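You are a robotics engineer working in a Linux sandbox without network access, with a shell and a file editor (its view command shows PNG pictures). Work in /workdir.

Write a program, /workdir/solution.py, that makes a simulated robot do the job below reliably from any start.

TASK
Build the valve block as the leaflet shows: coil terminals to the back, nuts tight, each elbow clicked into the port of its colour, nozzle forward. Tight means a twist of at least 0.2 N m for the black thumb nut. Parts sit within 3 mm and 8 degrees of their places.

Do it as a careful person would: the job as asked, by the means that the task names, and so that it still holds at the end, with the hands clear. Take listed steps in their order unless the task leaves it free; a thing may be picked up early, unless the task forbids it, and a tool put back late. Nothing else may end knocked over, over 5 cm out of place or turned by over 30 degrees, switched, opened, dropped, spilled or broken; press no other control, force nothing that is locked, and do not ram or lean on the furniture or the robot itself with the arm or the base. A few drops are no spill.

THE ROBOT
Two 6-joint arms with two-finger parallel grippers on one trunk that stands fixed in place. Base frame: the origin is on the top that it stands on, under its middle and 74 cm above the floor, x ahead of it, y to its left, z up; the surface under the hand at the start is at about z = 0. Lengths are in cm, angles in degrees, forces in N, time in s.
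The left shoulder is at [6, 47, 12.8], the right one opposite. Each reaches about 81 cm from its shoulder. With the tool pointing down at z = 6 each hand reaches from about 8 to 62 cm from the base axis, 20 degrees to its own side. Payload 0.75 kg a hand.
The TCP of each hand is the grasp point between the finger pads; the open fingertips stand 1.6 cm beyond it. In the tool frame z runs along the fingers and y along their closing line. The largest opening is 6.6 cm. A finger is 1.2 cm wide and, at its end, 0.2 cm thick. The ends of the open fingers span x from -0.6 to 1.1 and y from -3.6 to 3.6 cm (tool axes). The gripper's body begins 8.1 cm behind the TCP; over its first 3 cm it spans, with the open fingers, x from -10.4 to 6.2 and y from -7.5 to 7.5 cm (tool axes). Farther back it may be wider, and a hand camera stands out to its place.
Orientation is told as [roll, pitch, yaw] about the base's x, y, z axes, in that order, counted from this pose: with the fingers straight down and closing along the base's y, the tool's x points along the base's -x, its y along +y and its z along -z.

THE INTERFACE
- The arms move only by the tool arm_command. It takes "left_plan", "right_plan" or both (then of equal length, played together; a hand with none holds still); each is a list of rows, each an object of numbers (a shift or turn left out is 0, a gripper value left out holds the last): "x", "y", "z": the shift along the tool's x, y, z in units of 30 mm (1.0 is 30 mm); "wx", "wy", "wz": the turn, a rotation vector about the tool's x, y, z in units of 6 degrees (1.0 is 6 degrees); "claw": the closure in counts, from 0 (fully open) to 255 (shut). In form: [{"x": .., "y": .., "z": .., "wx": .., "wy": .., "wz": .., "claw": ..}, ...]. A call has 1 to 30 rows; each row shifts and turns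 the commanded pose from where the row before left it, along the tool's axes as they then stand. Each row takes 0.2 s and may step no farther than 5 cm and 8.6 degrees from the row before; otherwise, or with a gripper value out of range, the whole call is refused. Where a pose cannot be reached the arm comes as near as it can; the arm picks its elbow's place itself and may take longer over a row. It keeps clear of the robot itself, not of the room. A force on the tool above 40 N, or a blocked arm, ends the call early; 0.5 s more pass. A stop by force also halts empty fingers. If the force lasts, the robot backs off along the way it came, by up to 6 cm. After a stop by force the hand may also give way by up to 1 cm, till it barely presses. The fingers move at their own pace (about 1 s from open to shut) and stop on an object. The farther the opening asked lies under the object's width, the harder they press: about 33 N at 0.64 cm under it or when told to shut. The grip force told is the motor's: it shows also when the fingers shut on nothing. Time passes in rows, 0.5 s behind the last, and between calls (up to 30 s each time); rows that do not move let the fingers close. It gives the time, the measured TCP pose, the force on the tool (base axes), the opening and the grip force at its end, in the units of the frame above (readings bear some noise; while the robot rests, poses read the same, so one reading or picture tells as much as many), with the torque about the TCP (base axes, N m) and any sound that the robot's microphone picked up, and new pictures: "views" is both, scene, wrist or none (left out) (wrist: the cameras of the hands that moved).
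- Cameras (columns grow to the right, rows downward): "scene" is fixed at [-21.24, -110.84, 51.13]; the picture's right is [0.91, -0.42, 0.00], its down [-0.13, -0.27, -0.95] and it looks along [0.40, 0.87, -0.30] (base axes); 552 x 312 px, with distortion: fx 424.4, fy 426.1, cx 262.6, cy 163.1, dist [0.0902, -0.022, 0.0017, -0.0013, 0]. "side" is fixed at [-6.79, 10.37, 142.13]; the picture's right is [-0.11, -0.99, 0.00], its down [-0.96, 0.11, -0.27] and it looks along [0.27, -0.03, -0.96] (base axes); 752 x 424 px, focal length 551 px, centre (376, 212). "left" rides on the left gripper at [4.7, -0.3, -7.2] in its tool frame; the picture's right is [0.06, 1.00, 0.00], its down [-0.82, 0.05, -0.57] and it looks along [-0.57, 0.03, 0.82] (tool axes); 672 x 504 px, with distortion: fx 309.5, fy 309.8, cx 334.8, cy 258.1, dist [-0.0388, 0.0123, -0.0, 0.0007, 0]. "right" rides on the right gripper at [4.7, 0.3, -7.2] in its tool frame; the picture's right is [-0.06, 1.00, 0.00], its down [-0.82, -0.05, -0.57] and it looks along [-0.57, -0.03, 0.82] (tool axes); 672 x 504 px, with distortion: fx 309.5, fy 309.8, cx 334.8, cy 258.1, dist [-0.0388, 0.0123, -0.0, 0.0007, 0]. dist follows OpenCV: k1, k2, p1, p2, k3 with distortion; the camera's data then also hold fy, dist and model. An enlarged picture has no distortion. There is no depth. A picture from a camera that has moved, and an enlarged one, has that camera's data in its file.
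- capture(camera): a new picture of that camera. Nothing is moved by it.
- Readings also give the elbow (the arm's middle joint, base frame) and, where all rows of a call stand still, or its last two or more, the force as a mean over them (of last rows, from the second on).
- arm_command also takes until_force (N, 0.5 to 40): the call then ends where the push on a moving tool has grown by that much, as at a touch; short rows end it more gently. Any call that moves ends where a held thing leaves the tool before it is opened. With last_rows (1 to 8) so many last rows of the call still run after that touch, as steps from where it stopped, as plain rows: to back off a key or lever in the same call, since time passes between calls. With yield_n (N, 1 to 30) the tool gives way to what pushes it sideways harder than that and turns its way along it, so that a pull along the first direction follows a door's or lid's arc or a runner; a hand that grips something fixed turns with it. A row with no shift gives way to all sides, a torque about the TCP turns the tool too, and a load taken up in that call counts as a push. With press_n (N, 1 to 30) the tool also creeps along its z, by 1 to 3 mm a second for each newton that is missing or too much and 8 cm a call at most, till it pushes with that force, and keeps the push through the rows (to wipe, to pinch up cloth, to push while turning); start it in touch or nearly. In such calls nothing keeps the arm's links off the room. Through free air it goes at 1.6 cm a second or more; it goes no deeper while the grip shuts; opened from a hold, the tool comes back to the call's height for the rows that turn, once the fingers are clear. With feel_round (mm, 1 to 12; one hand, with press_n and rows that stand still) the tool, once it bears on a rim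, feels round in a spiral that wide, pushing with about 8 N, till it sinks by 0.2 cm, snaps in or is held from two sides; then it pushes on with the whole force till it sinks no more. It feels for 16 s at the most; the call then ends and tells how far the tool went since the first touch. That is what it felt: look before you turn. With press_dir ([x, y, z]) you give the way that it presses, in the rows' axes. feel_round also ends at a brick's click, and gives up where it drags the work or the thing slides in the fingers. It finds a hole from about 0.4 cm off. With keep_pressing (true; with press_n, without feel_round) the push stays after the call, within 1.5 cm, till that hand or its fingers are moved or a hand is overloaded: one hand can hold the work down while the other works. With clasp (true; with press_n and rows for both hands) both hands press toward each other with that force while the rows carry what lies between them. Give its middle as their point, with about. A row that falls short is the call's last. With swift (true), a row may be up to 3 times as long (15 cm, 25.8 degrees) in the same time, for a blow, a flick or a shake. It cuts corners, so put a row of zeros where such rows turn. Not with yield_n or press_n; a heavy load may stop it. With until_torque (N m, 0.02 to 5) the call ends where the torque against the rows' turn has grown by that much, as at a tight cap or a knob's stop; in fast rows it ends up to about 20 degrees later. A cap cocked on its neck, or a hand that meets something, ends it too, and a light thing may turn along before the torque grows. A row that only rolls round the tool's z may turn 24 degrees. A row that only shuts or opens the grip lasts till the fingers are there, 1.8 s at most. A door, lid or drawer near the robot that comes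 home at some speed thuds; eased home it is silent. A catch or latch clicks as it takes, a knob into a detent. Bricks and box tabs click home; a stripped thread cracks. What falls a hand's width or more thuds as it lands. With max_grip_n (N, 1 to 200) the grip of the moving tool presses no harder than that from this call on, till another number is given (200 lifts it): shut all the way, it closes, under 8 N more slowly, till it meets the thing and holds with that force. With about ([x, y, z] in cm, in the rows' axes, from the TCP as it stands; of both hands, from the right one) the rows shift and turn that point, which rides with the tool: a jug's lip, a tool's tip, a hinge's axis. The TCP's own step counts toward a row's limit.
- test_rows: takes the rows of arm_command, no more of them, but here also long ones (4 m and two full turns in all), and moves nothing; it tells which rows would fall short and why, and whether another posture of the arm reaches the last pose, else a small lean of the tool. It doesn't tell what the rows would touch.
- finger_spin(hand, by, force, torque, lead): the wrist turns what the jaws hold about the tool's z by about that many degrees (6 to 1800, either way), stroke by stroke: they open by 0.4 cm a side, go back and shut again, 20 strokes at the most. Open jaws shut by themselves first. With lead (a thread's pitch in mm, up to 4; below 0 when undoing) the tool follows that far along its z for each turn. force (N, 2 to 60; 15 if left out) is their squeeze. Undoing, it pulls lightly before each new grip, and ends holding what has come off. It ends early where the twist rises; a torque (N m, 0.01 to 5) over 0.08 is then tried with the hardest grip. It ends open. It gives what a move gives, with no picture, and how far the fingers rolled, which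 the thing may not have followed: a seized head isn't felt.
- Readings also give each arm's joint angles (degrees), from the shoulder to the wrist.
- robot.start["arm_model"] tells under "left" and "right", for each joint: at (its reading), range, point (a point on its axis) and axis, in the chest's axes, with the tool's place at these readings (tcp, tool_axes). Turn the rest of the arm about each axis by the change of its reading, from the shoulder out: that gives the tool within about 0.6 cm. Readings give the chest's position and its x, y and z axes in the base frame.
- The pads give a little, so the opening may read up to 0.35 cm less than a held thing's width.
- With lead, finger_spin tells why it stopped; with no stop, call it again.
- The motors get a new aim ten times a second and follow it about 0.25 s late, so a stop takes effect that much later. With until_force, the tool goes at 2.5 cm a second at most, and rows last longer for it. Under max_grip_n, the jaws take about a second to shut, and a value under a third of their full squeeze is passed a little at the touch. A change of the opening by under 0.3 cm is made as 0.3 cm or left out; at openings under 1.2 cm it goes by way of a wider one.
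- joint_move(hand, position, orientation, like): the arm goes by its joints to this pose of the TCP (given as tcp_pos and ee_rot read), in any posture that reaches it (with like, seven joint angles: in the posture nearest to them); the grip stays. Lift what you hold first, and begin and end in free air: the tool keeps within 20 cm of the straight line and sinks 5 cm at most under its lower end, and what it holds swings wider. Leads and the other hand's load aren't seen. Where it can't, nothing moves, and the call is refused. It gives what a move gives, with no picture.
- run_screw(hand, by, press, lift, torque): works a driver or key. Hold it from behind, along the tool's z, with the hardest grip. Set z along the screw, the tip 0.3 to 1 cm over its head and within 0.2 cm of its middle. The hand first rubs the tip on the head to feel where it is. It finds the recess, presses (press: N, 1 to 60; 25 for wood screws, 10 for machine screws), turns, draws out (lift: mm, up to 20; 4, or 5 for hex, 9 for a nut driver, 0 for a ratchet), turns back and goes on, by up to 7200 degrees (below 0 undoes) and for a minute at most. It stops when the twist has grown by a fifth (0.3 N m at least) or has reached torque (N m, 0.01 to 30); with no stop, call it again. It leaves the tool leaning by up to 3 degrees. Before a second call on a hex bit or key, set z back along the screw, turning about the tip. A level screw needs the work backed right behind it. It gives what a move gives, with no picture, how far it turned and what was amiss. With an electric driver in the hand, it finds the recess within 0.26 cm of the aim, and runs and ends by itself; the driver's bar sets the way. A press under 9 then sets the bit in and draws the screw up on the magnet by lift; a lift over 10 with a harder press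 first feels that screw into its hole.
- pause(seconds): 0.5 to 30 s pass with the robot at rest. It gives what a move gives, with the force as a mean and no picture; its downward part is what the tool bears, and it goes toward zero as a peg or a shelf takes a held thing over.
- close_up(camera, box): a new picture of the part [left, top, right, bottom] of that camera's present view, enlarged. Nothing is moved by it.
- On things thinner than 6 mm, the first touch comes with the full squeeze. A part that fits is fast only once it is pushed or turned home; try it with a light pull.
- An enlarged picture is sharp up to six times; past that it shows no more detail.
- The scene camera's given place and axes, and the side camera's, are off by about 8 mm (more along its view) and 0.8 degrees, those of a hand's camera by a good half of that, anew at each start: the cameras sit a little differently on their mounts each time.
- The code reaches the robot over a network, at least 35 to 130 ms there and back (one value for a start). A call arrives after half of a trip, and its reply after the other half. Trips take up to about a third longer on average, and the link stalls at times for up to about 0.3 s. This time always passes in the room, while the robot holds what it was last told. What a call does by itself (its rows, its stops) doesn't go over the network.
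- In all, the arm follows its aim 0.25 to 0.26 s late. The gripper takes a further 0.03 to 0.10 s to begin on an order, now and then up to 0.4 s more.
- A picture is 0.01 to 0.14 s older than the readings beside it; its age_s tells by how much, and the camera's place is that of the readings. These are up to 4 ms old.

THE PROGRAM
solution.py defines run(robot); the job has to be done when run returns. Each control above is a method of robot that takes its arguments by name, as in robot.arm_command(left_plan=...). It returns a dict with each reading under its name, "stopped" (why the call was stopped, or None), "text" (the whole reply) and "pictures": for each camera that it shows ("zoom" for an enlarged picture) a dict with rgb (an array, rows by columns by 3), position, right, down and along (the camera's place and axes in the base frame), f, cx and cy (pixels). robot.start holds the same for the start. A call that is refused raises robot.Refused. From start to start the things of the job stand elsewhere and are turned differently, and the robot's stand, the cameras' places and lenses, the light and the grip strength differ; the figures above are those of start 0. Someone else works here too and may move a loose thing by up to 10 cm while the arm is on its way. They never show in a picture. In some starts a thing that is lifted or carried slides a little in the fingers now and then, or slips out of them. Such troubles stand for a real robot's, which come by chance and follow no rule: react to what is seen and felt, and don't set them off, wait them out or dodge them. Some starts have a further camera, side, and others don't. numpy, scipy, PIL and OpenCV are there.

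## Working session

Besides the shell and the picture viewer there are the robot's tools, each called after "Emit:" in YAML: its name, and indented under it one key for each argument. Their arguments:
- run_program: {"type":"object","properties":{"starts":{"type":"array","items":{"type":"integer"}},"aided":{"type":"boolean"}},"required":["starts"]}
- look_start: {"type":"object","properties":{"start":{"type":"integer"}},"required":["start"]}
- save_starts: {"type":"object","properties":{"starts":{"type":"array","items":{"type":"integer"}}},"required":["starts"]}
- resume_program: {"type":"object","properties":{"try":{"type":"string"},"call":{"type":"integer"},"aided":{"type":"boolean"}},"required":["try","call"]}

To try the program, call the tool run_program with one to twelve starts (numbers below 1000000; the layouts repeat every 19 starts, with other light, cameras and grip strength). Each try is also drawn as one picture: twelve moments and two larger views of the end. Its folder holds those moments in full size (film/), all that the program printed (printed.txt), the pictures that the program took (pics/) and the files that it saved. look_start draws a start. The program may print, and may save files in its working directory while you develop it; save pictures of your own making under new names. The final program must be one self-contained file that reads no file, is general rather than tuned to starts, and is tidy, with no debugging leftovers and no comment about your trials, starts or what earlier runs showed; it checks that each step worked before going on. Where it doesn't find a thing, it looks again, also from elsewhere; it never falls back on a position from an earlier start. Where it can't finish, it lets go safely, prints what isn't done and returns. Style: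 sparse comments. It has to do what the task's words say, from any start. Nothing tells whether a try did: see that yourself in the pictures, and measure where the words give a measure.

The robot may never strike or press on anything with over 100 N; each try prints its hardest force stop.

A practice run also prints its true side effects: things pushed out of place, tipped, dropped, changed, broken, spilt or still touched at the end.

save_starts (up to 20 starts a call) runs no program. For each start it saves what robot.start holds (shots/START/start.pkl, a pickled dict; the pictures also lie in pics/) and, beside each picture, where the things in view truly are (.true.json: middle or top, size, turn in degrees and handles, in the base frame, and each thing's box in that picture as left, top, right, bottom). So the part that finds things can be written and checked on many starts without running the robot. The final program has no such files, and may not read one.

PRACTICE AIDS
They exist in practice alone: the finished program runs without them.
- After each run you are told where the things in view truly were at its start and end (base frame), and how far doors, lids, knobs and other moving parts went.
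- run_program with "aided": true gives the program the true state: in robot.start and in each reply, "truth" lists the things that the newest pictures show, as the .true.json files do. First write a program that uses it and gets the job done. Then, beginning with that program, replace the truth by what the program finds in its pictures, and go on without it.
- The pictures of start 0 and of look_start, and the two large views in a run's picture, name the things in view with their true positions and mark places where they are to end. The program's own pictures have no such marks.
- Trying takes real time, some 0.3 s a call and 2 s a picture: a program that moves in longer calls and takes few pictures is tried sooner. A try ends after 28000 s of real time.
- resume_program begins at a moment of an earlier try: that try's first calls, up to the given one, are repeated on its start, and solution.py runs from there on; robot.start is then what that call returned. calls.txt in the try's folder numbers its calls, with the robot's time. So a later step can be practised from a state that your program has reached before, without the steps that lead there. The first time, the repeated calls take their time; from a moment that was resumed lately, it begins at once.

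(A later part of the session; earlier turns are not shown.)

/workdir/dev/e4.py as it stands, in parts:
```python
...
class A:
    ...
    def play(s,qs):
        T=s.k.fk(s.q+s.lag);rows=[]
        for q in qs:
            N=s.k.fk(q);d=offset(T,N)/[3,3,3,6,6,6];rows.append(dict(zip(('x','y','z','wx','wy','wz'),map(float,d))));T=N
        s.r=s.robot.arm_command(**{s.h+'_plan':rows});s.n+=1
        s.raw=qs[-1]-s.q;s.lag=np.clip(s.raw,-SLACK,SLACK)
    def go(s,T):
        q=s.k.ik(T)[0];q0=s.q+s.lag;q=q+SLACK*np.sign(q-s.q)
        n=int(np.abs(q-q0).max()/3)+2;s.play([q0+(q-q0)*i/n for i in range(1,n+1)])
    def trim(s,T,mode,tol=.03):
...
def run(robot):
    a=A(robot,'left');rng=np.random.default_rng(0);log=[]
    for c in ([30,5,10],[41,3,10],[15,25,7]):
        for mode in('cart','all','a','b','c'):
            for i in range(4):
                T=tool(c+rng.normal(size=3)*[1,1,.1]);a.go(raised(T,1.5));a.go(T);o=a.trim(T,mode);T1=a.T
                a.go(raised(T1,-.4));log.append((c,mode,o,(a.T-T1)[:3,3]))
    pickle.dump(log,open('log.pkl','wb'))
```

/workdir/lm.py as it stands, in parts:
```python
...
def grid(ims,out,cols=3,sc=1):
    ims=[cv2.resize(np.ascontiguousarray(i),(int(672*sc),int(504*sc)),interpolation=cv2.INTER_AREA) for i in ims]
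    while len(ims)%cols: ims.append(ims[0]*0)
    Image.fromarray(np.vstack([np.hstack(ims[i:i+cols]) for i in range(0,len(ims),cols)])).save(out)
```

View /workdir/start0/pics/000_side.png

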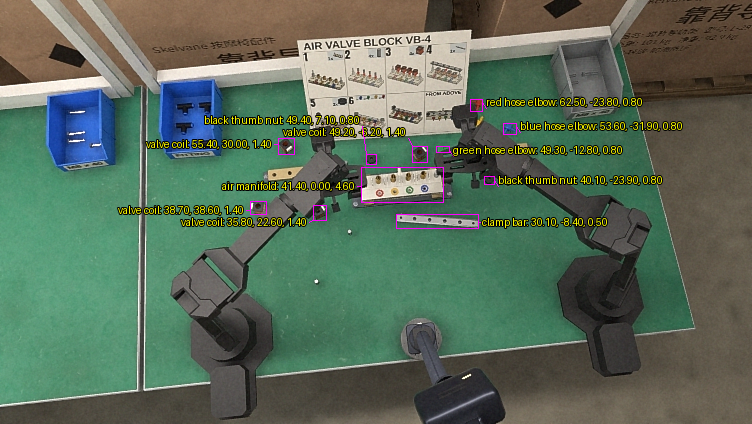

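```bash
cd /workdir; cat lm.py; cat dev/e3.py; cat dev/ba3.py; cat dev/ba2.py; python3 - <<'E'
import pickle
L=pickle.load(open('runs/007_start1/log.pkl','rb'))
for i,l in enumerate(L): print(i,l['tag'],l.get('h'),l['pic']['rgb'].shape,round(l['pic']['f']),l['C'][:3,3].round(1),l['op'])
E
```

```text
import sys,pickle,numpy as np,cv2
from PIL import Image
def grid(ims,out,cols=3,sc=1):
    ims=[cv2.resize(np.ascontiguousarray(i),(int(672*sc),int(504*sc)),interpolation=cv2.INTER_AREA) for i in ims]
    while len(ims)%cols: ims.append(ims[0]*0)
    Image.fromarray(np.vstack([np.hstack(ims[i:i+cols]) for i in range(0,len(ims),cols)])).save(out)
CAL={'left':np.array([-0.115,-0.026,0.288,-0.294,-2.165,1.342,-0.281,0.401,0.273,-0.05,0.157,0.12,.57]),'right':np.array([-0.075,-0.024,-0.262,0.536,0.51,-0.971,0.338,0.076,-0.338,-0.129,-0.022,-0.069,-.452])}
def camT(p): return frame(p['position'],Rot.from_matrix(np.c_[p['right'],p['down'],p['along']]).as_matrix())
def run(robot):
    L=Arm(robot,'left');R=Arm(robot,'right');log=[]
    for a in(L,R): a.mount=inv(a.T)@camT(robot.start['pictures'][a.h])
    def true_cam(a):
        x=CAL[a.h];return frame([-x[12],0,0])@a.k.fk(a.q+x[:6])@a.mount@frame(x[6:9],rot(np.radians(x[9:12])))
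    def snap(a,tag,P=None,z=3,c=None):
        a.play([a.cmd]*2)
        if P is not None:
            p=at(inv(true_cam(a)),P);c=p[:2]/p[2]*310+[335,258]
        c=np.clip(c,[336/z,252/z],[672-336/z,504-252/z])
        r=robot.close_up(camera=a.h,box=[float(v) for v in(c[0]-336/z,c[1]-252/z,c[0]+336/z,c[1]+252/z)])
        log.append(dict(tag=tag,h=a.h,z=z,T=a.T,q=a.q,C=true_cam(a),pic=r['pictures']['zoom'],op=a.r[a.h+'_opening']))
    def views(a,tag,P,yaws,z=4,h=5,back=(0,)):
        P=np.array(P,float)
        a.go(tool([P[0],P[1],14],yaws[0]))
        for y in yaws:
            for b in back:
                a.go(tool(P+[0,0,h]+rz(y)@[b,0,0],y));snap(a,tag,P,z)
        a.go(tool([P[0],P[1],14],0))
    R.go(tool([30,-35,22]))
    views(L,'plunger',[15.7,8.2,1.4],[0,-90],5,5,(3.5,0,-4))
    views(L,'coil',[25.3,18.4,1.4],[35,-10,-55,-100,-145],3,6,(1,-4))
    views(L,'tube',[32.25,6,5.7],[0],5,6,(4.7,0))
    views(L,'port',[28.95,6,3],[0],5,9,(4.7,0))
    views(L,'stud',[32.25,9.6,7.5],[0],5,5,(2,-4))
    views(L,'bar',[22.6,7.7,.9],[0,-90],4,6,(3,-3))
    L.go(tool([22,15,15]))
    for w in(6.6,4,2.8,1.6,1.0,0):
        L.grip(w);snap(L,'fing',None,1,[336,252]);snap(L,'fing',None,2,[336,220])
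    L.grip(6.6)
    L.go(tool([22,20,15],-90))
    views(R,'elbow',[28.2,-18.5,.8],[0,45,90,135,-45],4,6,(2,-4))
    views(R,'nut',[23,-22.1,.8],[0,90],4,6,(4,-3))
    views(R,'rack',[36.7,-26.7,2],[0],1.5,9,(2,-4))
    R.go(tool([22,-5,16],0));R.grip(2.8)
    L.go(tool([22,25,16],-90));L.go(tool([22,27,16],-90,-50))
    for y in(0,45,90):
        R.go(tool([22,-5,16],y));snap(L,'body',[22,-5,24],1.5);snap(L,'tip',[22,-5,18],4)
    pickle.dump(log,open('log.pkl','wb'))
from vis0 import *
from scipy.optimize import least_squares
import sys;sys.path.append('..')
from lm import grid
np.set_printoptions(precision=3,suppress=True,linewidth=200)
L=pickle.load(open('../runs/007_start1/log.pkl','rb'))
x=np.array([-0.281,0.401,0.273,-0.05,0.157,0.12])
View.dark=0
F=[(l,View(l['pic'])) for l in L if l['tag']=='fing']
l,v=F[0];mount=inv(l['T'])@v.T;print(mount)
mount=mount@frame(x[:3],rot(np.radians(x[3:])));print(mount)
def model(p,w):
    E=[]
    for s in(-1,1):
        A=[p['x0'],s*w/2,p['zt']];B=[p['x1'],s*w/2,p['zt']];B2=[p['x1'],s*(w/2+p['t0']),p['zt']]
        E+=[seg(A,[p['xa'],s*(w/2+p['ya']),-3],30),seg(A,B,8),seg(B,B2,2),seg(B2,[p['xb'],s*(w/2+p['yb']),-3],30)]
    return np.vstack([e[0] for e in E]),np.vstack([e[1] for e in E])
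par=dict(x0=-.35,x1=.85,zt=1.6,t0=.2,xa=-1.6,ya=.15,xb=2.1,yb=1.9)
F=[f for f in F if f[0]['op']>1.2]
keys=list(par);d=np.zeros(6);M=inv(mount)
for rng in(14,10,6,4,3,2):
    C=[search(v,nudge(M,d),*model(par,l['op']),rng*l['z']) for l,v in F]
    def f(x):
        p=dict(zip(keys,x[6:]))
        return np.r_[np.concatenate([((v.px(at(nudge(M,x[:6]),model(p,l['op'])[0][ok]))-q[ok])*n[ok]).sum(1) for (l,v),(q,n,ok) in zip(F,C)]),x[:6]*[1e3,0,1e3,0,1e4,0]]
    r=least_squares(f,np.r_[d,[par[k] for k in keys]],loss='cauchy',f_scale=rng/4);d=r.x[:6];par=dict(zip(keys,r.x[6:]))
print(np.median(np.abs(r.fun)),d,{k:round(float(a),3) for k,a in par.items()})
grid([draw(v,nudge(M,d),model(par,l['op'])[0],k=1)[::-1,::-1] for l,v in F[:6]],'/tmp/a.png',3,.75)
# gripper body by back-projection on plane y=-5
l=[l for l in L if l['tag']=='body'][0];v=View(l['pic']);H=v.rgb.shape[0]
for nm,u in dict(tip=(298,327),d405a=(190,208),d405b=(183,178),d405c=(222,193),d405d=(213,162),cam=(356,234),cam2=(366,222),rail1=(277,222),rail2=(322,222),vl=(272,256),vr=(332,256),motl=(270,122),motr=(310,122),topl=(280,80),topr=(330,75)).items():
    uv=[671-u[0]/.9,(503-u[1]/.9)*H/504];r=l['C'][:3,:3]@v.ray(uv);c=l['C'][:3,3];P=c+r*(-5-c[1])/r[1];print(nm,np.round([22-P[0],16-P[2]],1))
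from ba1 import *
import ba1
from scipy.sparse import lil_matrix
par.update(tx=.75,th=2.6,tr=.725,ut=.22,tt=.68,x1=2.45,px=-2.45)
def model(p,eye,lev=9):
    E=[];top=p['top']
    for i in range(4):
        y=(1.5-i)*p['pitch']
        E+= [circle([p['px'],y,top],p['ro']),circle([p['px'],y,top],p['ri'],20)]
        if lev>0:
            c=np.array([p['tx'],y]);a=np.degrees(np.arctan2(*(eye[:2]-c)[::-1]))
            E+=sides(c,p['tr'],top+.1,top+p['th']-.2,eye)+[circle([*c,top],p['tr'],10,a-70,a+70),circle([*c,top+p['th']],p['tt'],12,a+110,a+250)]
    if lev>1:
        for y in(-p['sy'],p['sy']):
            c=np.array([p['tx'],y]);a=np.degrees(np.arctan2(*(eye[:2]-c)[::-1]))
            E+=sides(c,p['sr'],top+.3,top+p['sh']-.2,eye)+sides(c,p['ur'],7.0,8.1,eye)+[circle([*c,8.4],p['ut'],6,a+120,a+240),circle([*c,top+p['sh']],p['sr']-.03,5,a+90,a+140),circle([*c,top+p['sh']],p['sr']-.03,5,a-140,a-90)]
    if lev>2:
        E+=[seg([p['x0'],-10.5,top-.02],[p['x0'],10.5,top-.02],40),seg([p['x1'],-10.5,top-.02],[p['x1'],10.5,top-.02],40)]+[seg([-4,s*p['hl'],top-.02],[2.3,s*p['hl'],top-.02],14) for s in(-1,1)]
    return np.vstack([e[0] for e in E]),np.vstack([e[1] for e in E])
ba1.model=model
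V=[]
for l in L:
    v=View(l['pic']);M0=inv(v.T)@frame([31.4,0,0])
    Mg=inv(v.T)@(frame([30.6,1,0],rot(np.radians([1.3,2.3,-1.4]))) if l['h']=='left' else frame([31.2,-.3,-.5],rot(np.radians([0,1,-.9]))))
    rg={k:u for k,u in rings(v).items() if np.linalg.norm(v.px(at(Mg,[par['px'],(1.5-k)*4,par['top']]))-u[0])<20*l['z']}
    if len(rg)<2: continue
    def f(d):
        N=nudge(Mg,d);return np.r_[np.concatenate([v.px(at(N,[par['px'],(1.5-k)*4,par['top']]))-u for k,(u,_) in rg.items()]),d[3:]*100,d[:3]*.3]
    M=nudge(Mg,least_squares(f,np.zeros(6)).x)
    M,e,n=fit(v,M,par,0,[5,3],Mg,100);M,e,n=fit(v,M,par,1,[5,4,3,2],Mg,10)
    V.append([l,v,M])
def ba(V,par,free,model,lev,rngs,fs=.4):
  for rng in rngs:
    C=[search(v,M,*model(par,inv(M)[:3,3],lev),rng) for l,v,M in V]
    def f(x):
        p=dict(par,**dict(zip(free,x[6*len(V):])));out=[]
        for i,((l,v,M),(q,n,ok)) in enumerate(zip(V,C)):
            N=nudge(M,x[6*i:6*i+6]);P=model(p,inv(M)[:3,3],lev)[0]
            out.append(((v.px(at(N,P[ok]))-q[ok])*n[ok]).sum(1))
        return np.concatenate(out)
    S=lil_matrix((sum(c[2].sum() for c in C),6*len(V)+len(free)));k=0
    for i,c in enumerate(C): S[k:k+c[2].sum(),6*i:6*i+6]=1;k+=c[2].sum()
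    S[:,6*len(V):]=1
    x=np.r_[np.zeros(6*len(V)),[par[k] for k in free]]
    from scipy.optimize._numdiff import approx_derivative
    for it in range(4):
        r=f(x);J=approx_derivative(f,x,method='2-point',sparsity=S).toarray();w=1/(1+(r/max(fs,rng/5))**2)
        x=x-np.linalg.solve(J.T@(J*w[:,None])+1e-3*np.eye(len(x)),J.T@(w*r))
    par.update(zip(free,x[6*len(V):]))
    for i,a in enumerate(V): a[2]=nudge(a[2],x[6*i:6*i+6])
    print(rng,np.median(np.abs(r)),{k:round(float(par[k]),3) for k in free})
ba(V,par,['ro','ri','tx','tr','th','tt'],model,1,[5,3,3])
ba(V,par,['ro','ri','tx','tr','th','tt','sy','sr','ur','sh','top','x0','x1','hl'],model,3,[7,5,3,3,2])
for l,v,M in V: print(l['h'],l['tag'],l['z'],(v.T@M)[:3,3],np.degrees(rotvec((v.T@M)[:3,:3])))
pickle.dump([(l,M) for l,v,M in V],open('ba2.pkl','wb'))
ims=[draw(v,M,model(par,inv(M)[:3,3])[0],k=1)[::-1,::-1] for l,v,M in V if l['z']==2][1:7]
Image.fromarray(np.vstack([np.hstack(ims[i:i+2]) for i in(0,2)])).save('/tmp/a.png')
0 plunger left (506, 672, 3) 1491 [14.7  7.1 13.9] 6.6
1 plunger left (506, 672, 3) 1534 [11.5  7.  13. ] 6.6
2 plunger left (506, 672, 3) 1536 [10.9  7.1 13. ] 6.6
3 plunger left (506, 672, 3) 1474 [17.8  8.6 13.4] 6.6
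4 plunger left (506, 672, 3) 1514 [17.9 11.9 12.8] 6.6
5 plunger left (506, 672, 3) 1532 [17.9 15.9 13. ] 6.6
6 coil left (506, 672, 3) 895 [26.1 15.6 14.9] 6.6
7 coil left (506, 672, 3) 915 [22.3 12.9 14.7] 6.6
8 coil left (506, 672, 3) 899 [24.9 18.  14.4] 6.6
9 coil left (506, 672, 3) 915 [20.5 18.6 14.1] 6.6
10 coil left (506, 672, 3) 896 [25.7 20.4 14.3] 6.6
11 coil left (506, 672, 3) 914 [23.1 24.2 14.2] 6.6
12 coil left (506, 672, 3) 905 [28.2 21.6 14.4] 6.6
13 coil left (506, 672, 3) 915 [29.1 26.1 14.2] 6.6
14 coil left (506, 672, 3) 914 [30.5 20.8 14.5] 6.6
15 coil left (506, 672, 3) 918 [34.4 23.6 14.5] 6.6
16 tube left (506, 672, 3) 1482 [35.9  5.  18.5] 6.6
17 tube left (506, 672, 3) 1491 [31.5  4.9 17.7] 6.6
18 port left (506, 672, 3) 1483 [32.5  5.  18.9] 6.6
19 port left (506, 672, 3) 1490 [28.1  4.7 18. ] 6.6
20 stud left (506, 672, 3) 1484 [33.   8.7 19.4] 6.6
21 stud left (506, 672, 3) 1536 [27.4  8.4 18.8] 6.6
22 bar left (506, 672, 3) 1189 [24.3  6.4 14.2] 6.6
23 bar left (506, 672, 3) 1222 [18.7  6.5 13.2] 6.6
24 bar left (506, 672, 3) 1184 [24.7  8.6 13.7] 6.6
25 bar left (506, 672, 3) 1222 [24.8 14.3 13.3] 6.6
26 fing left (506, 672, 3) 300 [20.9 13.8 21.6] 6.6
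27 fing left (506, 672, 3) 607 [20.9 13.8 21.6] 6.6
28 fing left (506, 672, 3) 300 [20.9 13.8 21.5] 4.0
29 fing left (506, 672, 3) 607 [20.9 13.8 21.6] 4.0
30 fing left (506, 672, 3) 300 [20.9 13.9 21.6] 2.79
31 fing left (506, 672, 3) 607 [20.9 13.9 21.6] 2.79
32 fing left (506, 672, 3) 300 [20.9 13.8 21.6] 1.61
33 fing left (506, 672, 3) 607 [20.9 13.8 21.6] 1.61
34 fing left (506, 672, 3) 300 [20.9 13.8 21.6] 0.99
35 fing left (506, 672, 3) 607 [20.9 13.8 21.6] 0.99
36 fing left (506, 672, 3) 300 [20.9 13.9 21.6] 0.0
37 fing left (506, 672, 3) 607 [20.9 13.9 21.6] 0.0
38 elbow right (506, 672, 3) 1207 [ 25.7 -17.7  15. ] 6.6
39 elbow right (506, 672, 3) 1231 [ 19.9 -17.7  14.3] 6.6
40 elbow right (506, 672, 3) 1211 [ 26.  -20.1  14.6] 6.6
41 elbow right (506, 672, 3) 1232 [ 22.2 -24.3  14.4] 6.6
42 elbow right (506, 672, 3) 1214 [ 28.  -21.6  14.6] 6.6
43 elbow right (506, 672, 3) 1231 [ 28.1 -27.1  14.4] 6.6
44 elbow right (506, 672, 3) 1214 [ 30.2 -21.2  14.6] 6.6
45 elbow right (506, 672, 3) 1232 [ 34.4 -25.   14.3] 6.6
46 elbow right (506, 672, 3) 1209 [ 27.1 -16.   14.4] 6.6
47 elbow right (506, 672, 3) 1231 [ 22.7 -12.1  14.6] 6.6
48 nut right (506, 672, 3) 1190 [ 22.5 -21.4  15. ] 6.6
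49 nut right (506, 672, 3) 1230 [ 15.7 -21.4  14.4] 6.6
50 nut right (506, 672, 3) 1193 [ 22.6 -23.1  14.5] 6.6
51 nut right (506, 672, 3) 1231 [ 22.8 -29.8  14.4] 6.6
52 rack right (506, 672, 3) 450 [ 34.  -26.   18.8] 6.6
53 rack right (506, 672, 3) 452 [ 28.4 -26.   18.6] 6.6
54 body left (506, 672, 3) 450 [24.4 35.2 17.3] 6.6
55 tip left (506, 672, 3) 1227 [24.4 35.2 17.3] 6.6
56 body left (506, 672, 3) 450 [24.3 35.2 17.3] 6.6
57 tip left (506, 672, 3) 1227 [24.3 35.2 17.3] 6.6
58 body left (506, 672, 3) 450 [24.3 35.2 17.3] 6.6
59 tip left (506, 672, 3) 1227 [24.3 35.2 17.3] 6.6
```

```bash
cd /workdir; cat summ.py; python3 - <<'E'
import json,glob
for s in range(19):
    d={}
    for f in glob.glob(f'shots/{s}/**/*.true.json',recursive=True):
        j=json.load(open(f))
        if s==0 and not d: print(str(j)[:900])
        break
E
```

```text
import json,glob,pickle
for s in range(19):
    th={}
    for f in glob.glob(f'shots/{s}/pics/*.true.json'):
        for t in json.load(open(f))['things']:
            th[(t['name'],tuple(t['centre']))]=t
    d=pickle.load(open(f'shots/{s}/start.pkl','rb'))
    print('==',s,list(d['pictures']),d['left_tcp_pos'],d['right_tcp_pos'],d['arm_model']['left']['point'][0],d['arm_model']['right']['point'][0], d['chest position'])
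    for k in sorted(th):
        t=th[k]; print('   ',t['name'],t['centre'],t['yaw'],t['tilt'],t['size'] if t['name'] in('air manifold','clamp bar') else '')
{'time_s': 0.0, 'things': [{'name': 'valve plunger', 'centre': [29.2, 14.9, 1.4], 'size': [1.0, 1.0, 2.7], 'yaw': 38.0, 'tilt': 0, 'foot_top_z': [0.0, 2.7]}, {'name': 'valve coil', 'centre': [49.2, -6.2, 1.4], 'size': [2.8, 3.3, 2.8], 'yaw': -152.0, 'tilt': 0, 'foot_top_z': [0.0, 2.8], 'box': [412, 146, 427, 162]}, {'name': 'valve plunger', 'centre': [48.5, 14.1, 1.4], 'size': [1.0, 1.0, 2.7], 'yaw': -91.0, 'tilt': 0, 'foot_top_z': [0.0, 2.7]}, {'name': 'valve coil', 'centre': [55.4, 30.0, 1.4], 'size': [2.8, 3.3, 2.8], 'yaw': 125.0, 'tilt': 0, 'foot_top_z': [0.0, 2.8], 'box': [278, 138, 294, 154]}, {'name': 'valve plunger', 'centre': [29.8, 37.2, 1.4], 'size': [1.0, 1.0, 2.7], 'yaw': -23.0, 'tilt': 0, 'foot_top_z': [0.0, 2.7]}, {'name': 'valve coil', 'centre': [35.8, 22.6, 1.4], 'size': [2.8, 3.3, 2.8], 'yaw': -157.0, 'tilt': 0, 'foot_top_z': [0.0, 2.8], 'box': [313, 205, 326, 220]}, {'
```

```bash
cd /workdir; python3 - <<'E'
import pickle
from lm import grid
L=pickle.load(open('runs/007_start1/log.pkl','rb'))
grid([L[i]['pic']['rgb'][::-1,::-1] for i in (0,2,6,7,9,13,16,17,18,20,22,25)],'/tmp/a.png',4,.6)
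grid([L[i]['pic']['rgb'][::-1,::-1] for i in (38,39,40,41,42,43,44,47,48,49,52,53)],'/tmp/b.png',4,.6)
E
```

```text
(no output)
```

View /tmp/a.png

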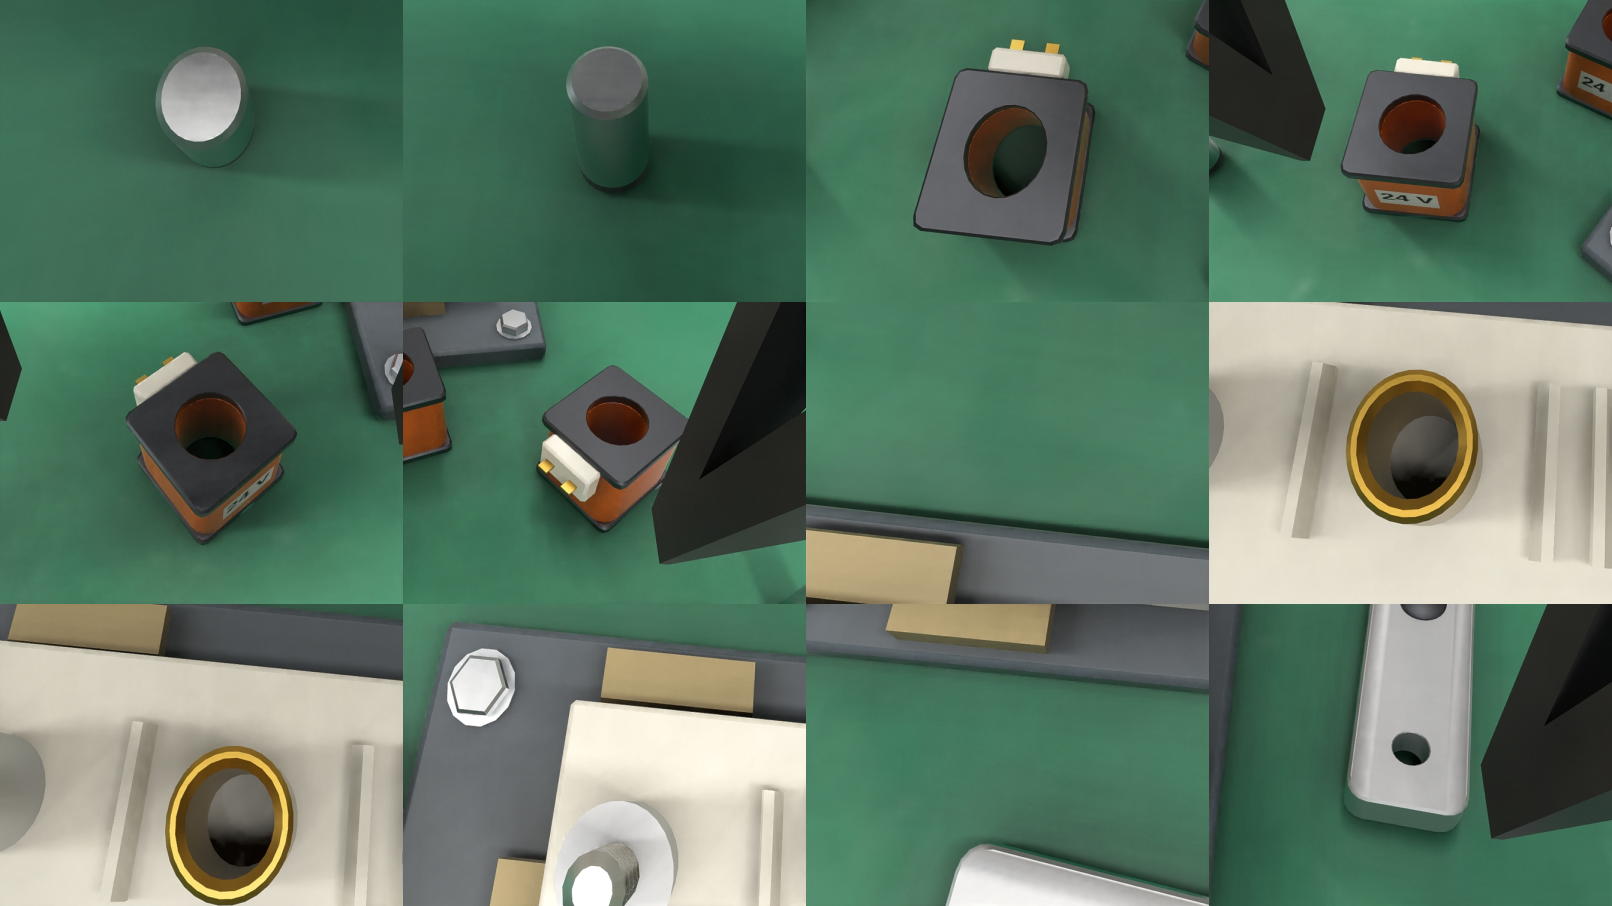

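View /tmp/b.png

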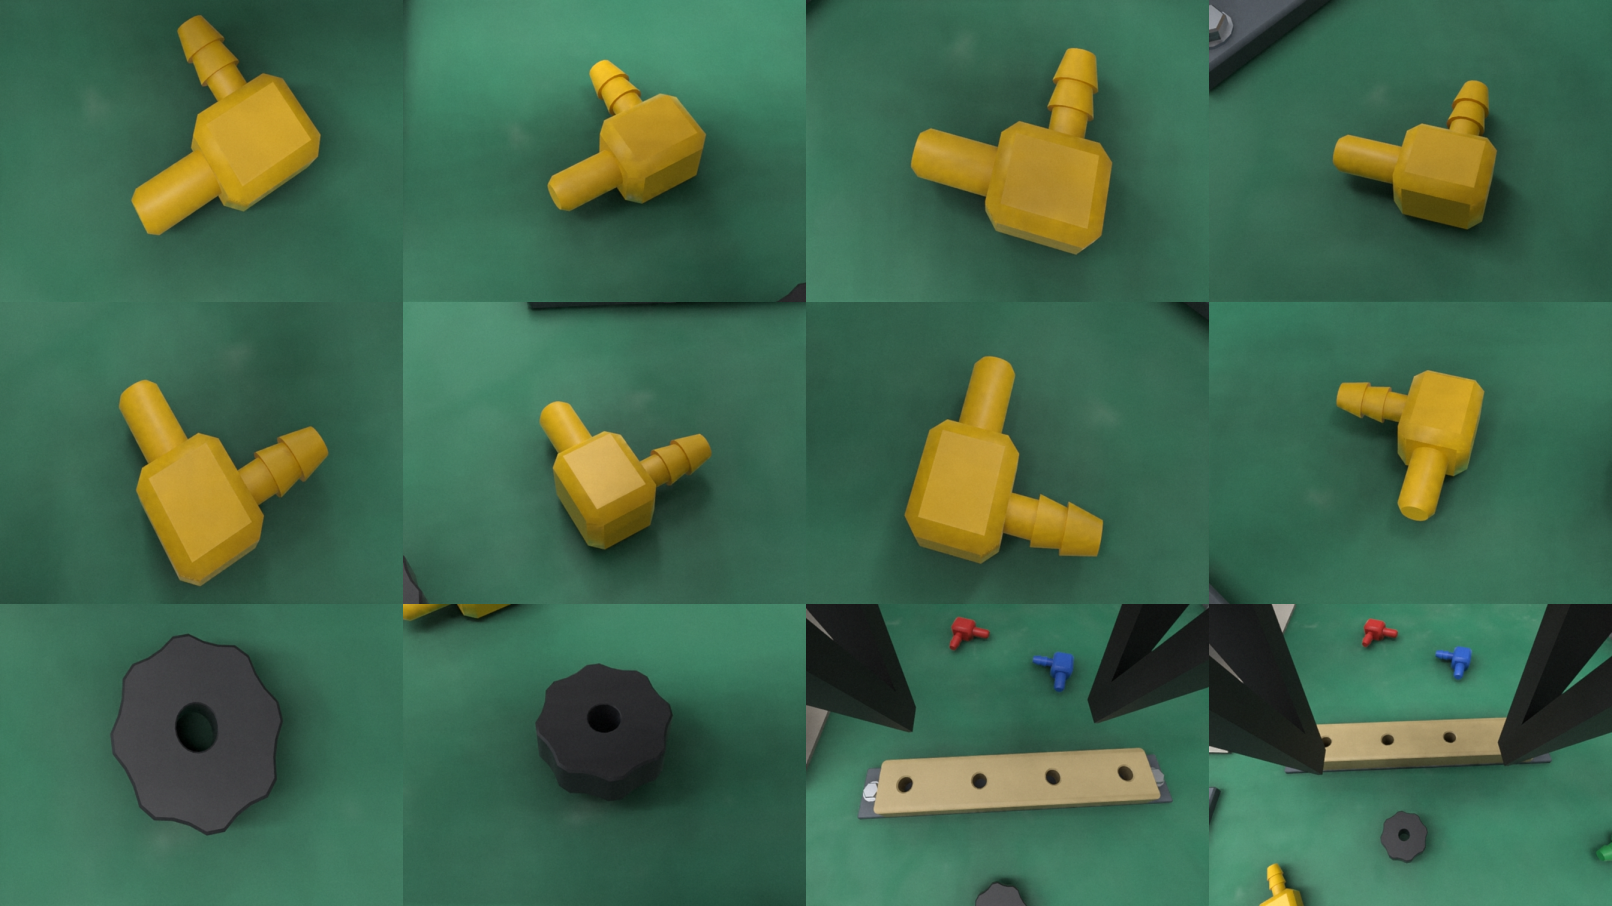

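```bash
cd /workdir/dev; python3 - <<'E'
s=open('e4.py').read()
s=s.replace("n=int(np.abs(q-q0).max()/3)+2;s.play(","n=min(30,int(np.abs(q-q0).max()/3)+2);s.play(")
s=s.replace("""    for c in ([30,5,10],[41,3,10],[15,25,7]):
        for mode in('cart','all','a','b','c'):""","""    for c in ([30,5,10],[41,3,10],[25,15,7]):
        for mode in('cart','all','a','b','c'):""")
s=s.replace("    pickle.dump(log,open('log.pkl','wb'))","                pickle.dump(log,open('log.pkl','wb'))")
s=s.replace("        s.raw=qs[-1]-s.q;","        RAW.append((qs[-1],s.q,len(qs),s.r['left_force'],s.r['t']))\n        s.raw=qs[-1]-s.q;").replace("import pickle\n","import pickle\nRAW=[]\n").replace("pickle.dump(log,","pickle.dump((log,RAW),")
open('e4.py','w').write(s)
E
cat a_geo.py e4.py > ../solution.py; cd ..; python3 - <<'E'
import pickle
from lm import grid
ims=[]
for s in range(19):
    d=pickle.load(open(f'shots/{s}/start.pkl','rb'))
    ims.append(d['pictures']['right']['rgb'][::-1,::-1])
grid(ims,'/tmp/a.png',5,.5)
E
```

```text
(no output)
```

Emit:
run_program:
  starts: [0]

```text
start 0: the program ran to its end; ended at 676 s after 654 calls; force stops 0; side effects: none; picture: runs/009_start0/film.png
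truly, at the start (base frame, cm): valve plunger middle [29.2, 14.9, 1.4], turned 38.0 degrees; valve coil middle [49.2, -6.2, 1.4], turned -152.0 degrees; valve plunger middle [48.5, 14.1, 1.4], turned -91.0 degrees; valve coil middle [55.4, 30.0, 1.4], turned 125.0 degrees; valve plunger middle [29.8, 37.2, 1.4], turned -23.0 degrees; valve coil middle [35.8, 22.6, 1.4], turned -157.0 degrees; valve plunger middle [17.1, 24.6, 1.4], turned 27.0 degrees; valve coil middle [38.7, 38.6, 1.4], turned -12.0 degrees; clamp bar middle [30.1, -8.4, 0.5], turned -101.0 degrees; red hose elbow middle [62.5, -23.8, 0.8], turned 105.0 degrees; yellow hose elbow middle [57.6, -23.6, 0.8], turned 4.0 degrees; green hose elbow middle [49.3, -12.8, 0.8], turned -136.0 degrees; blue hose elbow middle [53.6, -31.9, 0.8], turned -179.0 degrees; black thumb nut middle [49.4, 7.1, 0.8], turned -166.0 degrees; black thumb nut middle [40.1, -23.9, 0.8], turned -166.0 degrees; air manifold middle [41.4, 0.0, 4.6], turned -90.0 degrees
truly, at the end (base frame, cm): valve plunger middle [29.2, 14.9, 1.4], turned 38.0 degrees; valve coil middle [49.2, -6.2, 1.4], turned -152.0 degrees; valve plunger middle [48.5, 14.1, 1.4], turned -91.0 degrees; valve coil middle [55.4, 30.0, 1.4], turned 125.0 degrees; valve plunger middle [29.8, 37.2, 1.4], turned -23.0 degrees; valve coil middle [35.8, 22.6, 1.4], turned -157.0 degrees; valve plunger middle [17.1, 24.6, 1.4], turned 27.0 degrees; valve coil middle [38.7, 38.6, 1.4], turned -12.0 degrees; clamp bar middle [30.1, -8.4, 0.5], turned -101.0 degrees; red hose elbow middle [62.5, -23.8, 0.8], turned 105.0 degrees; yellow hose elbow middle [57.6, -23.6, 0.8], turned 4.0 degrees; green hose elbow middle [49.3, -12.8, 0.8], turned -136.0 degrees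; blue hose elbow middle [53.6, -31.9, 0.8], turned -179.0 degrees; black thumb nut middle [49.4, 7.1, 0.8], turned -166.0 degrees; black thumb nut middle [40.1, -23.9, 0.8], turned -166.0 degrees; air manifold middle [41.4, 0.0, 4.6], turned -90.0 degrees
```

View /tmp/a.png

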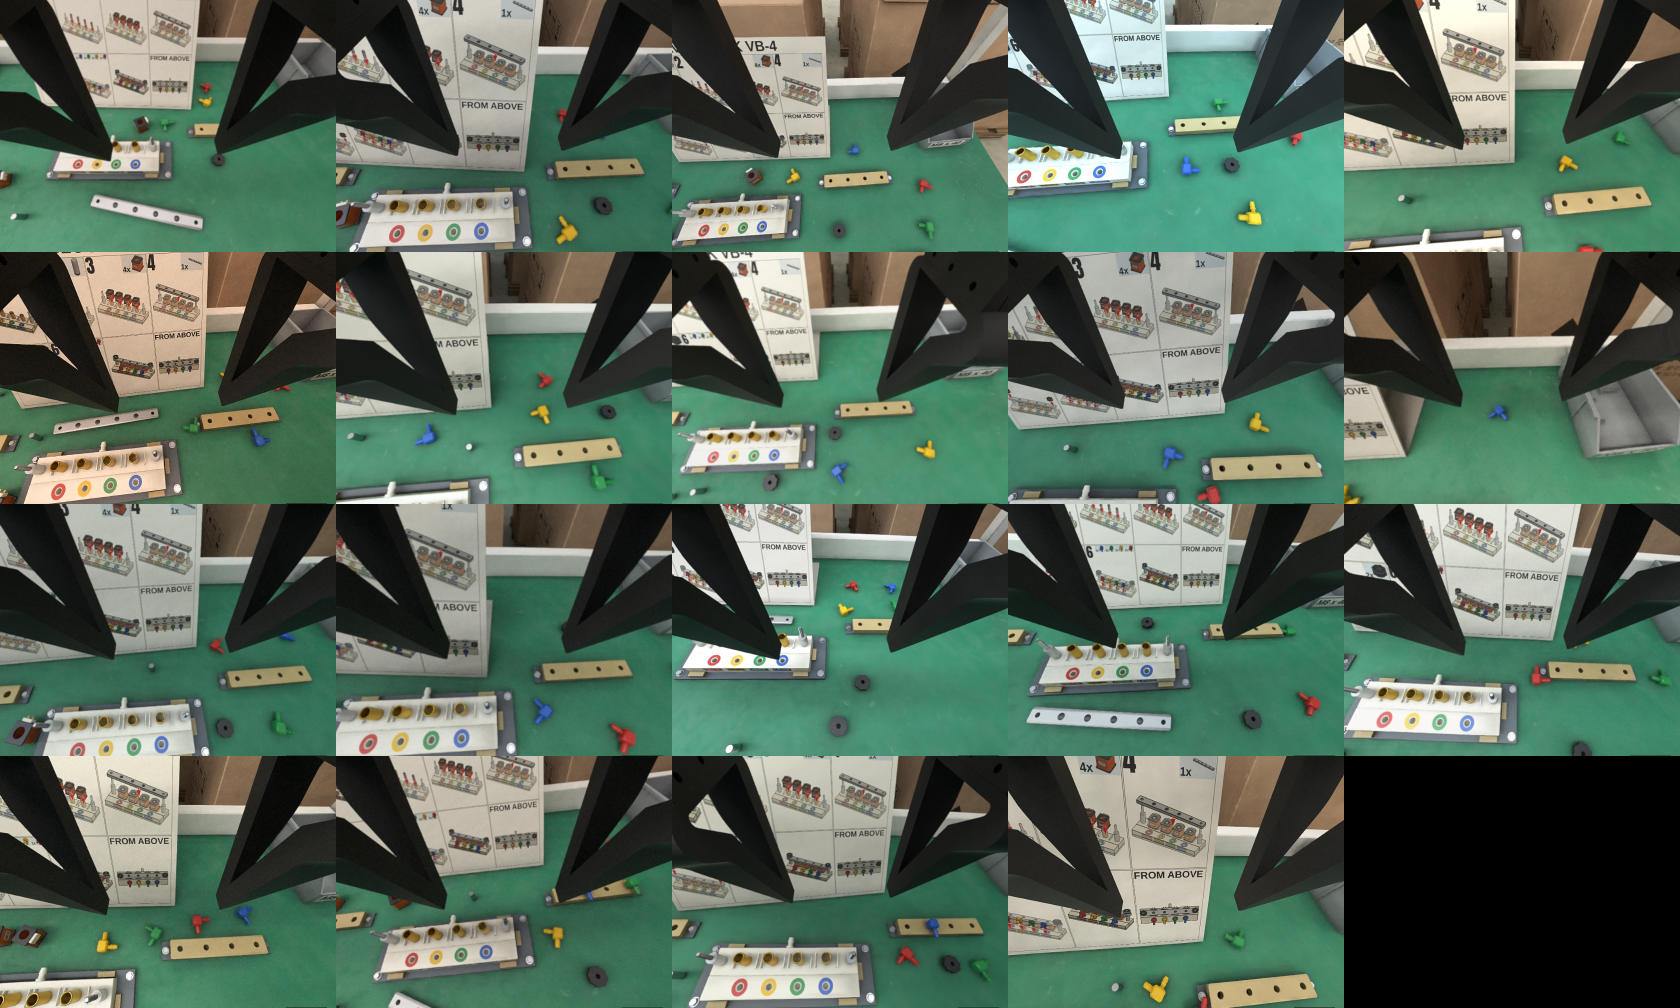

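```bash
cd /workdir; python3 - <<'E'
import pickle,numpy as np
np.set_printoptions(precision=2,suppress=True,linewidth=200)
log,RAW=pickle.load(open('runs/009_start0/log.pkl','rb'))
for c,m,o,d in log: print(c,m,np.array(o)*10,d*10)
E
```

```text
[30, 5, 10] cart [2.35 0.4  0.98 2.74 0.67 0.73 0.82 0.95 1.68 0.98] [ 0.1  0.3 -6.7]
[30, 5, 10] cart [1.55 1.1  1.16 1.14 1.1  1.01 0.6  0.16] [ 0.2 -0.8 -2.3]
[30, 5, 10] cart [1.68 0.49 0.74 0.74 0.84 0.84 0.84 0.95 0.95 0.84] [ 1.7 -2.  -3.2]
[30, 5, 10] cart [1.93 0.36 0.14] [ 0.  -0.5 -4.1]
[30, 5, 10] all [1.99 2.52 1.22 1.3  0.27] [ 0.1  0.1 -2.6]
[30, 5, 10] all [1.98 1.35 2.2  1.61 1.89 1.52 1.12 1.13 1.35 0.94] [ 0.5 -0.5 -2.5]
[30, 5, 10] all [1.17 1.65 2.32 0.63 0.38 1.14 1.56 1.7  1.01 1.22] [ 0.9 -0.5 -3.9]
[30, 5, 10] all [0.55 1.27 2.3  0.58 1.81 1.6  1.39 1.92 0.72 1.89] [ 0.1  0.1 -3.6]
[30, 5, 10] a [0.76 0.75 0.28] [-1.   1.1 -4.3]
[30, 5, 10] a [0.87 2.09 0.59 0.65 1.06 1.28 0.11] [ 0.5  0.1 -2.8]
[30, 5, 10] a [1.67 1.44 1.42 1.21 1.43 0.2 ] [ 0.4 -1.2 -3.4]
[30, 5, 10] a [2.85 1.73 0.97 2.23 1.44 0.66 0.2 ] [-1.   0.2 -4.6]
[30, 5, 10] b [2.05 3.24 0.47 0.61 0.8  0.44 0.45 0.61 0.78 0.78] [-0.4  1.1 -6.6]
[30, 5, 10] b [2.   0.99 0.86 0.54 0.93 0.32 0.44 0.04 1.17 1.06] [-1.1  1.  -6.2]
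[30, 5, 10] b [0.99 0.55 1.   0.36 0.35 0.44 0.59 0.99 0.04 0.06] [-0.1 -1.2 -2.8]
[30, 5, 10] b [1.9  0.74 1.82 0.77 0.76 0.51 0.84 1.62 2.13 1.06] [ 0.1  0.9 -4.8]
[30, 5, 10] c [1.66 2.07 0.63 0.91 0.86 2.37 0.57 1.07 1.13 1.22] [-0.2 -0.8 -3.1]
[30, 5, 10] c [0.95 0.46 2.19 2.51 0.87 0.24] [ 0.6 -1.2 -4.2]
[30, 5, 10] c [2.36 2.1  0.47 0.82 0.72 1.11 0.59 0.45 0.94 0.69] [ 0.  -0.2 -3.3]
[30, 5, 10] c [2.48 1.15 1.17 2.01 0.96 0.69 0.69 1.13 0.73 0.73] [-0.6 -0.1 -6. ]
[41, 3, 10] cart [3.19 1.37 1.53 0.8  1.   0.78 0.7  1.25 0.84 0.52] [ 0.  -0.4 -7.5]
[41, 3, 10] cart [1.1  1.82 0.26 0.59 1.52 0.36 1.48 0.94 0.66 2.12] [-0.9  1.4 -5.4]
[41, 3, 10] cart [1.94 1.23 1.8  1.38 1.3  2.15 1.13 2.14 0.61 1.14] [-0.6 -0.7 -8.2]
[41, 3, 10] cart [1.19 1.61 0.97 1.01 1.05 2.15 1.06 1.17 2.11 0.49] [-0.7 -1.  -6.2]
[41, 3, 10] all [1.49 1.08 2.73 1.44 0.9  0.69 0.72 0.48 0.45 0.36] [ 0.4 -1.  -2.9]
[41, 3, 10] all [0.82 0.9  1.64 0.65 2.07 1.97 1.93 0.4  2.02 0.69] [ 0.1  0.  -5.1]
[41, 3, 10] all [0.21] [ 0.  -0.7 -3.6]
[41, 3, 10] all [0.99 0.82 1.03 0.22 0.32 0.9  1.73 0.3  1.82 2.08] [ 1.1 -1.3 -3.6]
[41, 3, 10] a [0.92 0.51 2.09 1.24 0.66 0.31 1.29 0.66 0.59 0.83] [ 0.4 -0.7 -5.8]
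[41, 3, 10] a [1.28 0.79 0.52 0.66 1.69 0.56 2.34 0.82 0.55 0.46] [ 0.   0.  -5.5]
[41, 3, 10] a [0.36 0.63 0.41 1.36 0.67 0.79 0.54 0.48 0.83 0.17] [ 0.1  0.2 -3.1]
[41, 3, 10] a [0.61 0.34 1.09 1.72 1.03 0.41 0.39 0.87 0.75 1.6 ] [ 0.5 -0.4 -4. ]
[41, 3, 10] b [0.99 0.72 1.06 1.92 1.96 2.11 1.41 1.53 0.18 0.73] [ 1.6  0.2 -2.6]
[41, 3, 10] b [0.54 0.29] [-0.3  0.  -5.6]
[41, 3, 10] b [0.39 2.62 1.21 0.25 0.84 0.99 0.47 1.96 0.21 0.35] [ 1.8 -1.6 -2.9]
[41, 3, 10] b [1.15 0.39 0.54 1.54 0.9  1.5  0.68 0.38 0.42 0.61] [ 0.6 -0.7 -1.9]
[41, 3, 10] c [0.04 1.37 1.35 0.65 0.38 1.43 0.84 0.78 0.64 0.26] [ 0.9 -0.3 -2.6]
[41, 3, 10] c [2.96 0.61 1.7  0.62 0.56 0.37 1.13 1.06 0.92 0.81] [ 1.2  0.1 -3.4]
[41, 3, 10] c [2.25 0.75 0.76 0.92 0.79 0.72 1.3  1.83 0.98 0.27] [ 0.6 -0.7 -8.3]
[41, 3, 10] c [0.09 0.59 0.62 0.37 0.37 0.36 0.46 0.46 0.48 0.48] [ 0.1 -0.2  0.2]
[25, 15, 7] cart [1.32 1.71 1.71 1.99 0.61 0.35 0.48 0.58 0.58 0.79] [ 0.8 -1.4 -3.1]
[25, 15, 7] cart [3.12 1.48 1.56 2.9  0.87 0.91 0.91 0.98 1.67 1.78] [-0.1  1.4 -3.9]
[25, 15, 7] cart [2.07 0.61 0.13] [ 0.3 -1.2 -4.2]
[25, 15, 7] cart [0.7  0.64 0.12] [ 0.2  1.2 -3.7]
[25, 15, 7] all [0.49 0.18] [ 0.7  0.5 -4.4]
[25, 15, 7] all [2.24 1.2  0.42 1.06 1.56 0.47 0.71 0.84 0.72 0.85] [ 0.1 -0.4 -3.9]
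[25, 15, 7] all [0.55 1.6  1.31 1.36 1.7  0.24] [ 0.1 -0.4 -3.2]
[25, 15, 7] all [3.67 0.26 1.87 0.7  1.27 0.58 0.39 1.81 0.8  0.95] [ 0.7 -0.5 -3.4]
[25, 15, 7] a [0.85 1.29 0.72 0.72 0.8  0.58 0.68 0.53 0.6  0.51] [ 0.   0.1 -3.2]
[25, 15, 7] a [1.85 1.72 0.6  2.01 0.76 1.12 1.17 2.2  0.06] [ 0.3 -1.  -2.1]
[25, 15, 7] a [0.89 0.43 0.35 0.53 1.24 0.87 1.13 0.54 0.22] [-0.2  0.2 -3.7]
[25, 15, 7] a [1.92 1.57 1.01 0.41 0.4  0.29] [ 1.   0.5 -3.1]
[25, 15, 7] b [2.35 2.17 1.37 0.47 0.46 0.89 0.76 2.45 0.41 0.35] [ 0.6 -1.1 -2.4]
[25, 15, 7] b [1.09 0.28] [ 0.6  0.9 -5.3]
[25, 15, 7] b [1.16 0.66 1.59 0.5  0.97 0.62 1.06 0.28] [ 1.1 -1.3 -1.6]
[25, 15, 7] b [1.51 1.33 0.51 0.79 0.67 0.67 0.6  0.51 0.81 0.75] [-0.1  0.1 -4.5]
[25, 15, 7] c [1.93 0.87 0.26] [-0.2 -0.5 -4.7]
[25, 15, 7] c [1.37 1.89 1.21 0.57 0.49 0.58 1.45 1.1  0.98 0.65] [ 1.  -0.1 -3.7]
[25, 15, 7] c [1.87 1.36 1.76 1.01 0.86 3.2  0.89 0.32 0.32 0.22] [ 1.1 -0.5 -2.9]
[25, 15, 7] c [2.01 1.33 2.11 0.58 1.79 1.66 0.59 0.45 0.27] [ 1.2 -0.7 -5. ]
```

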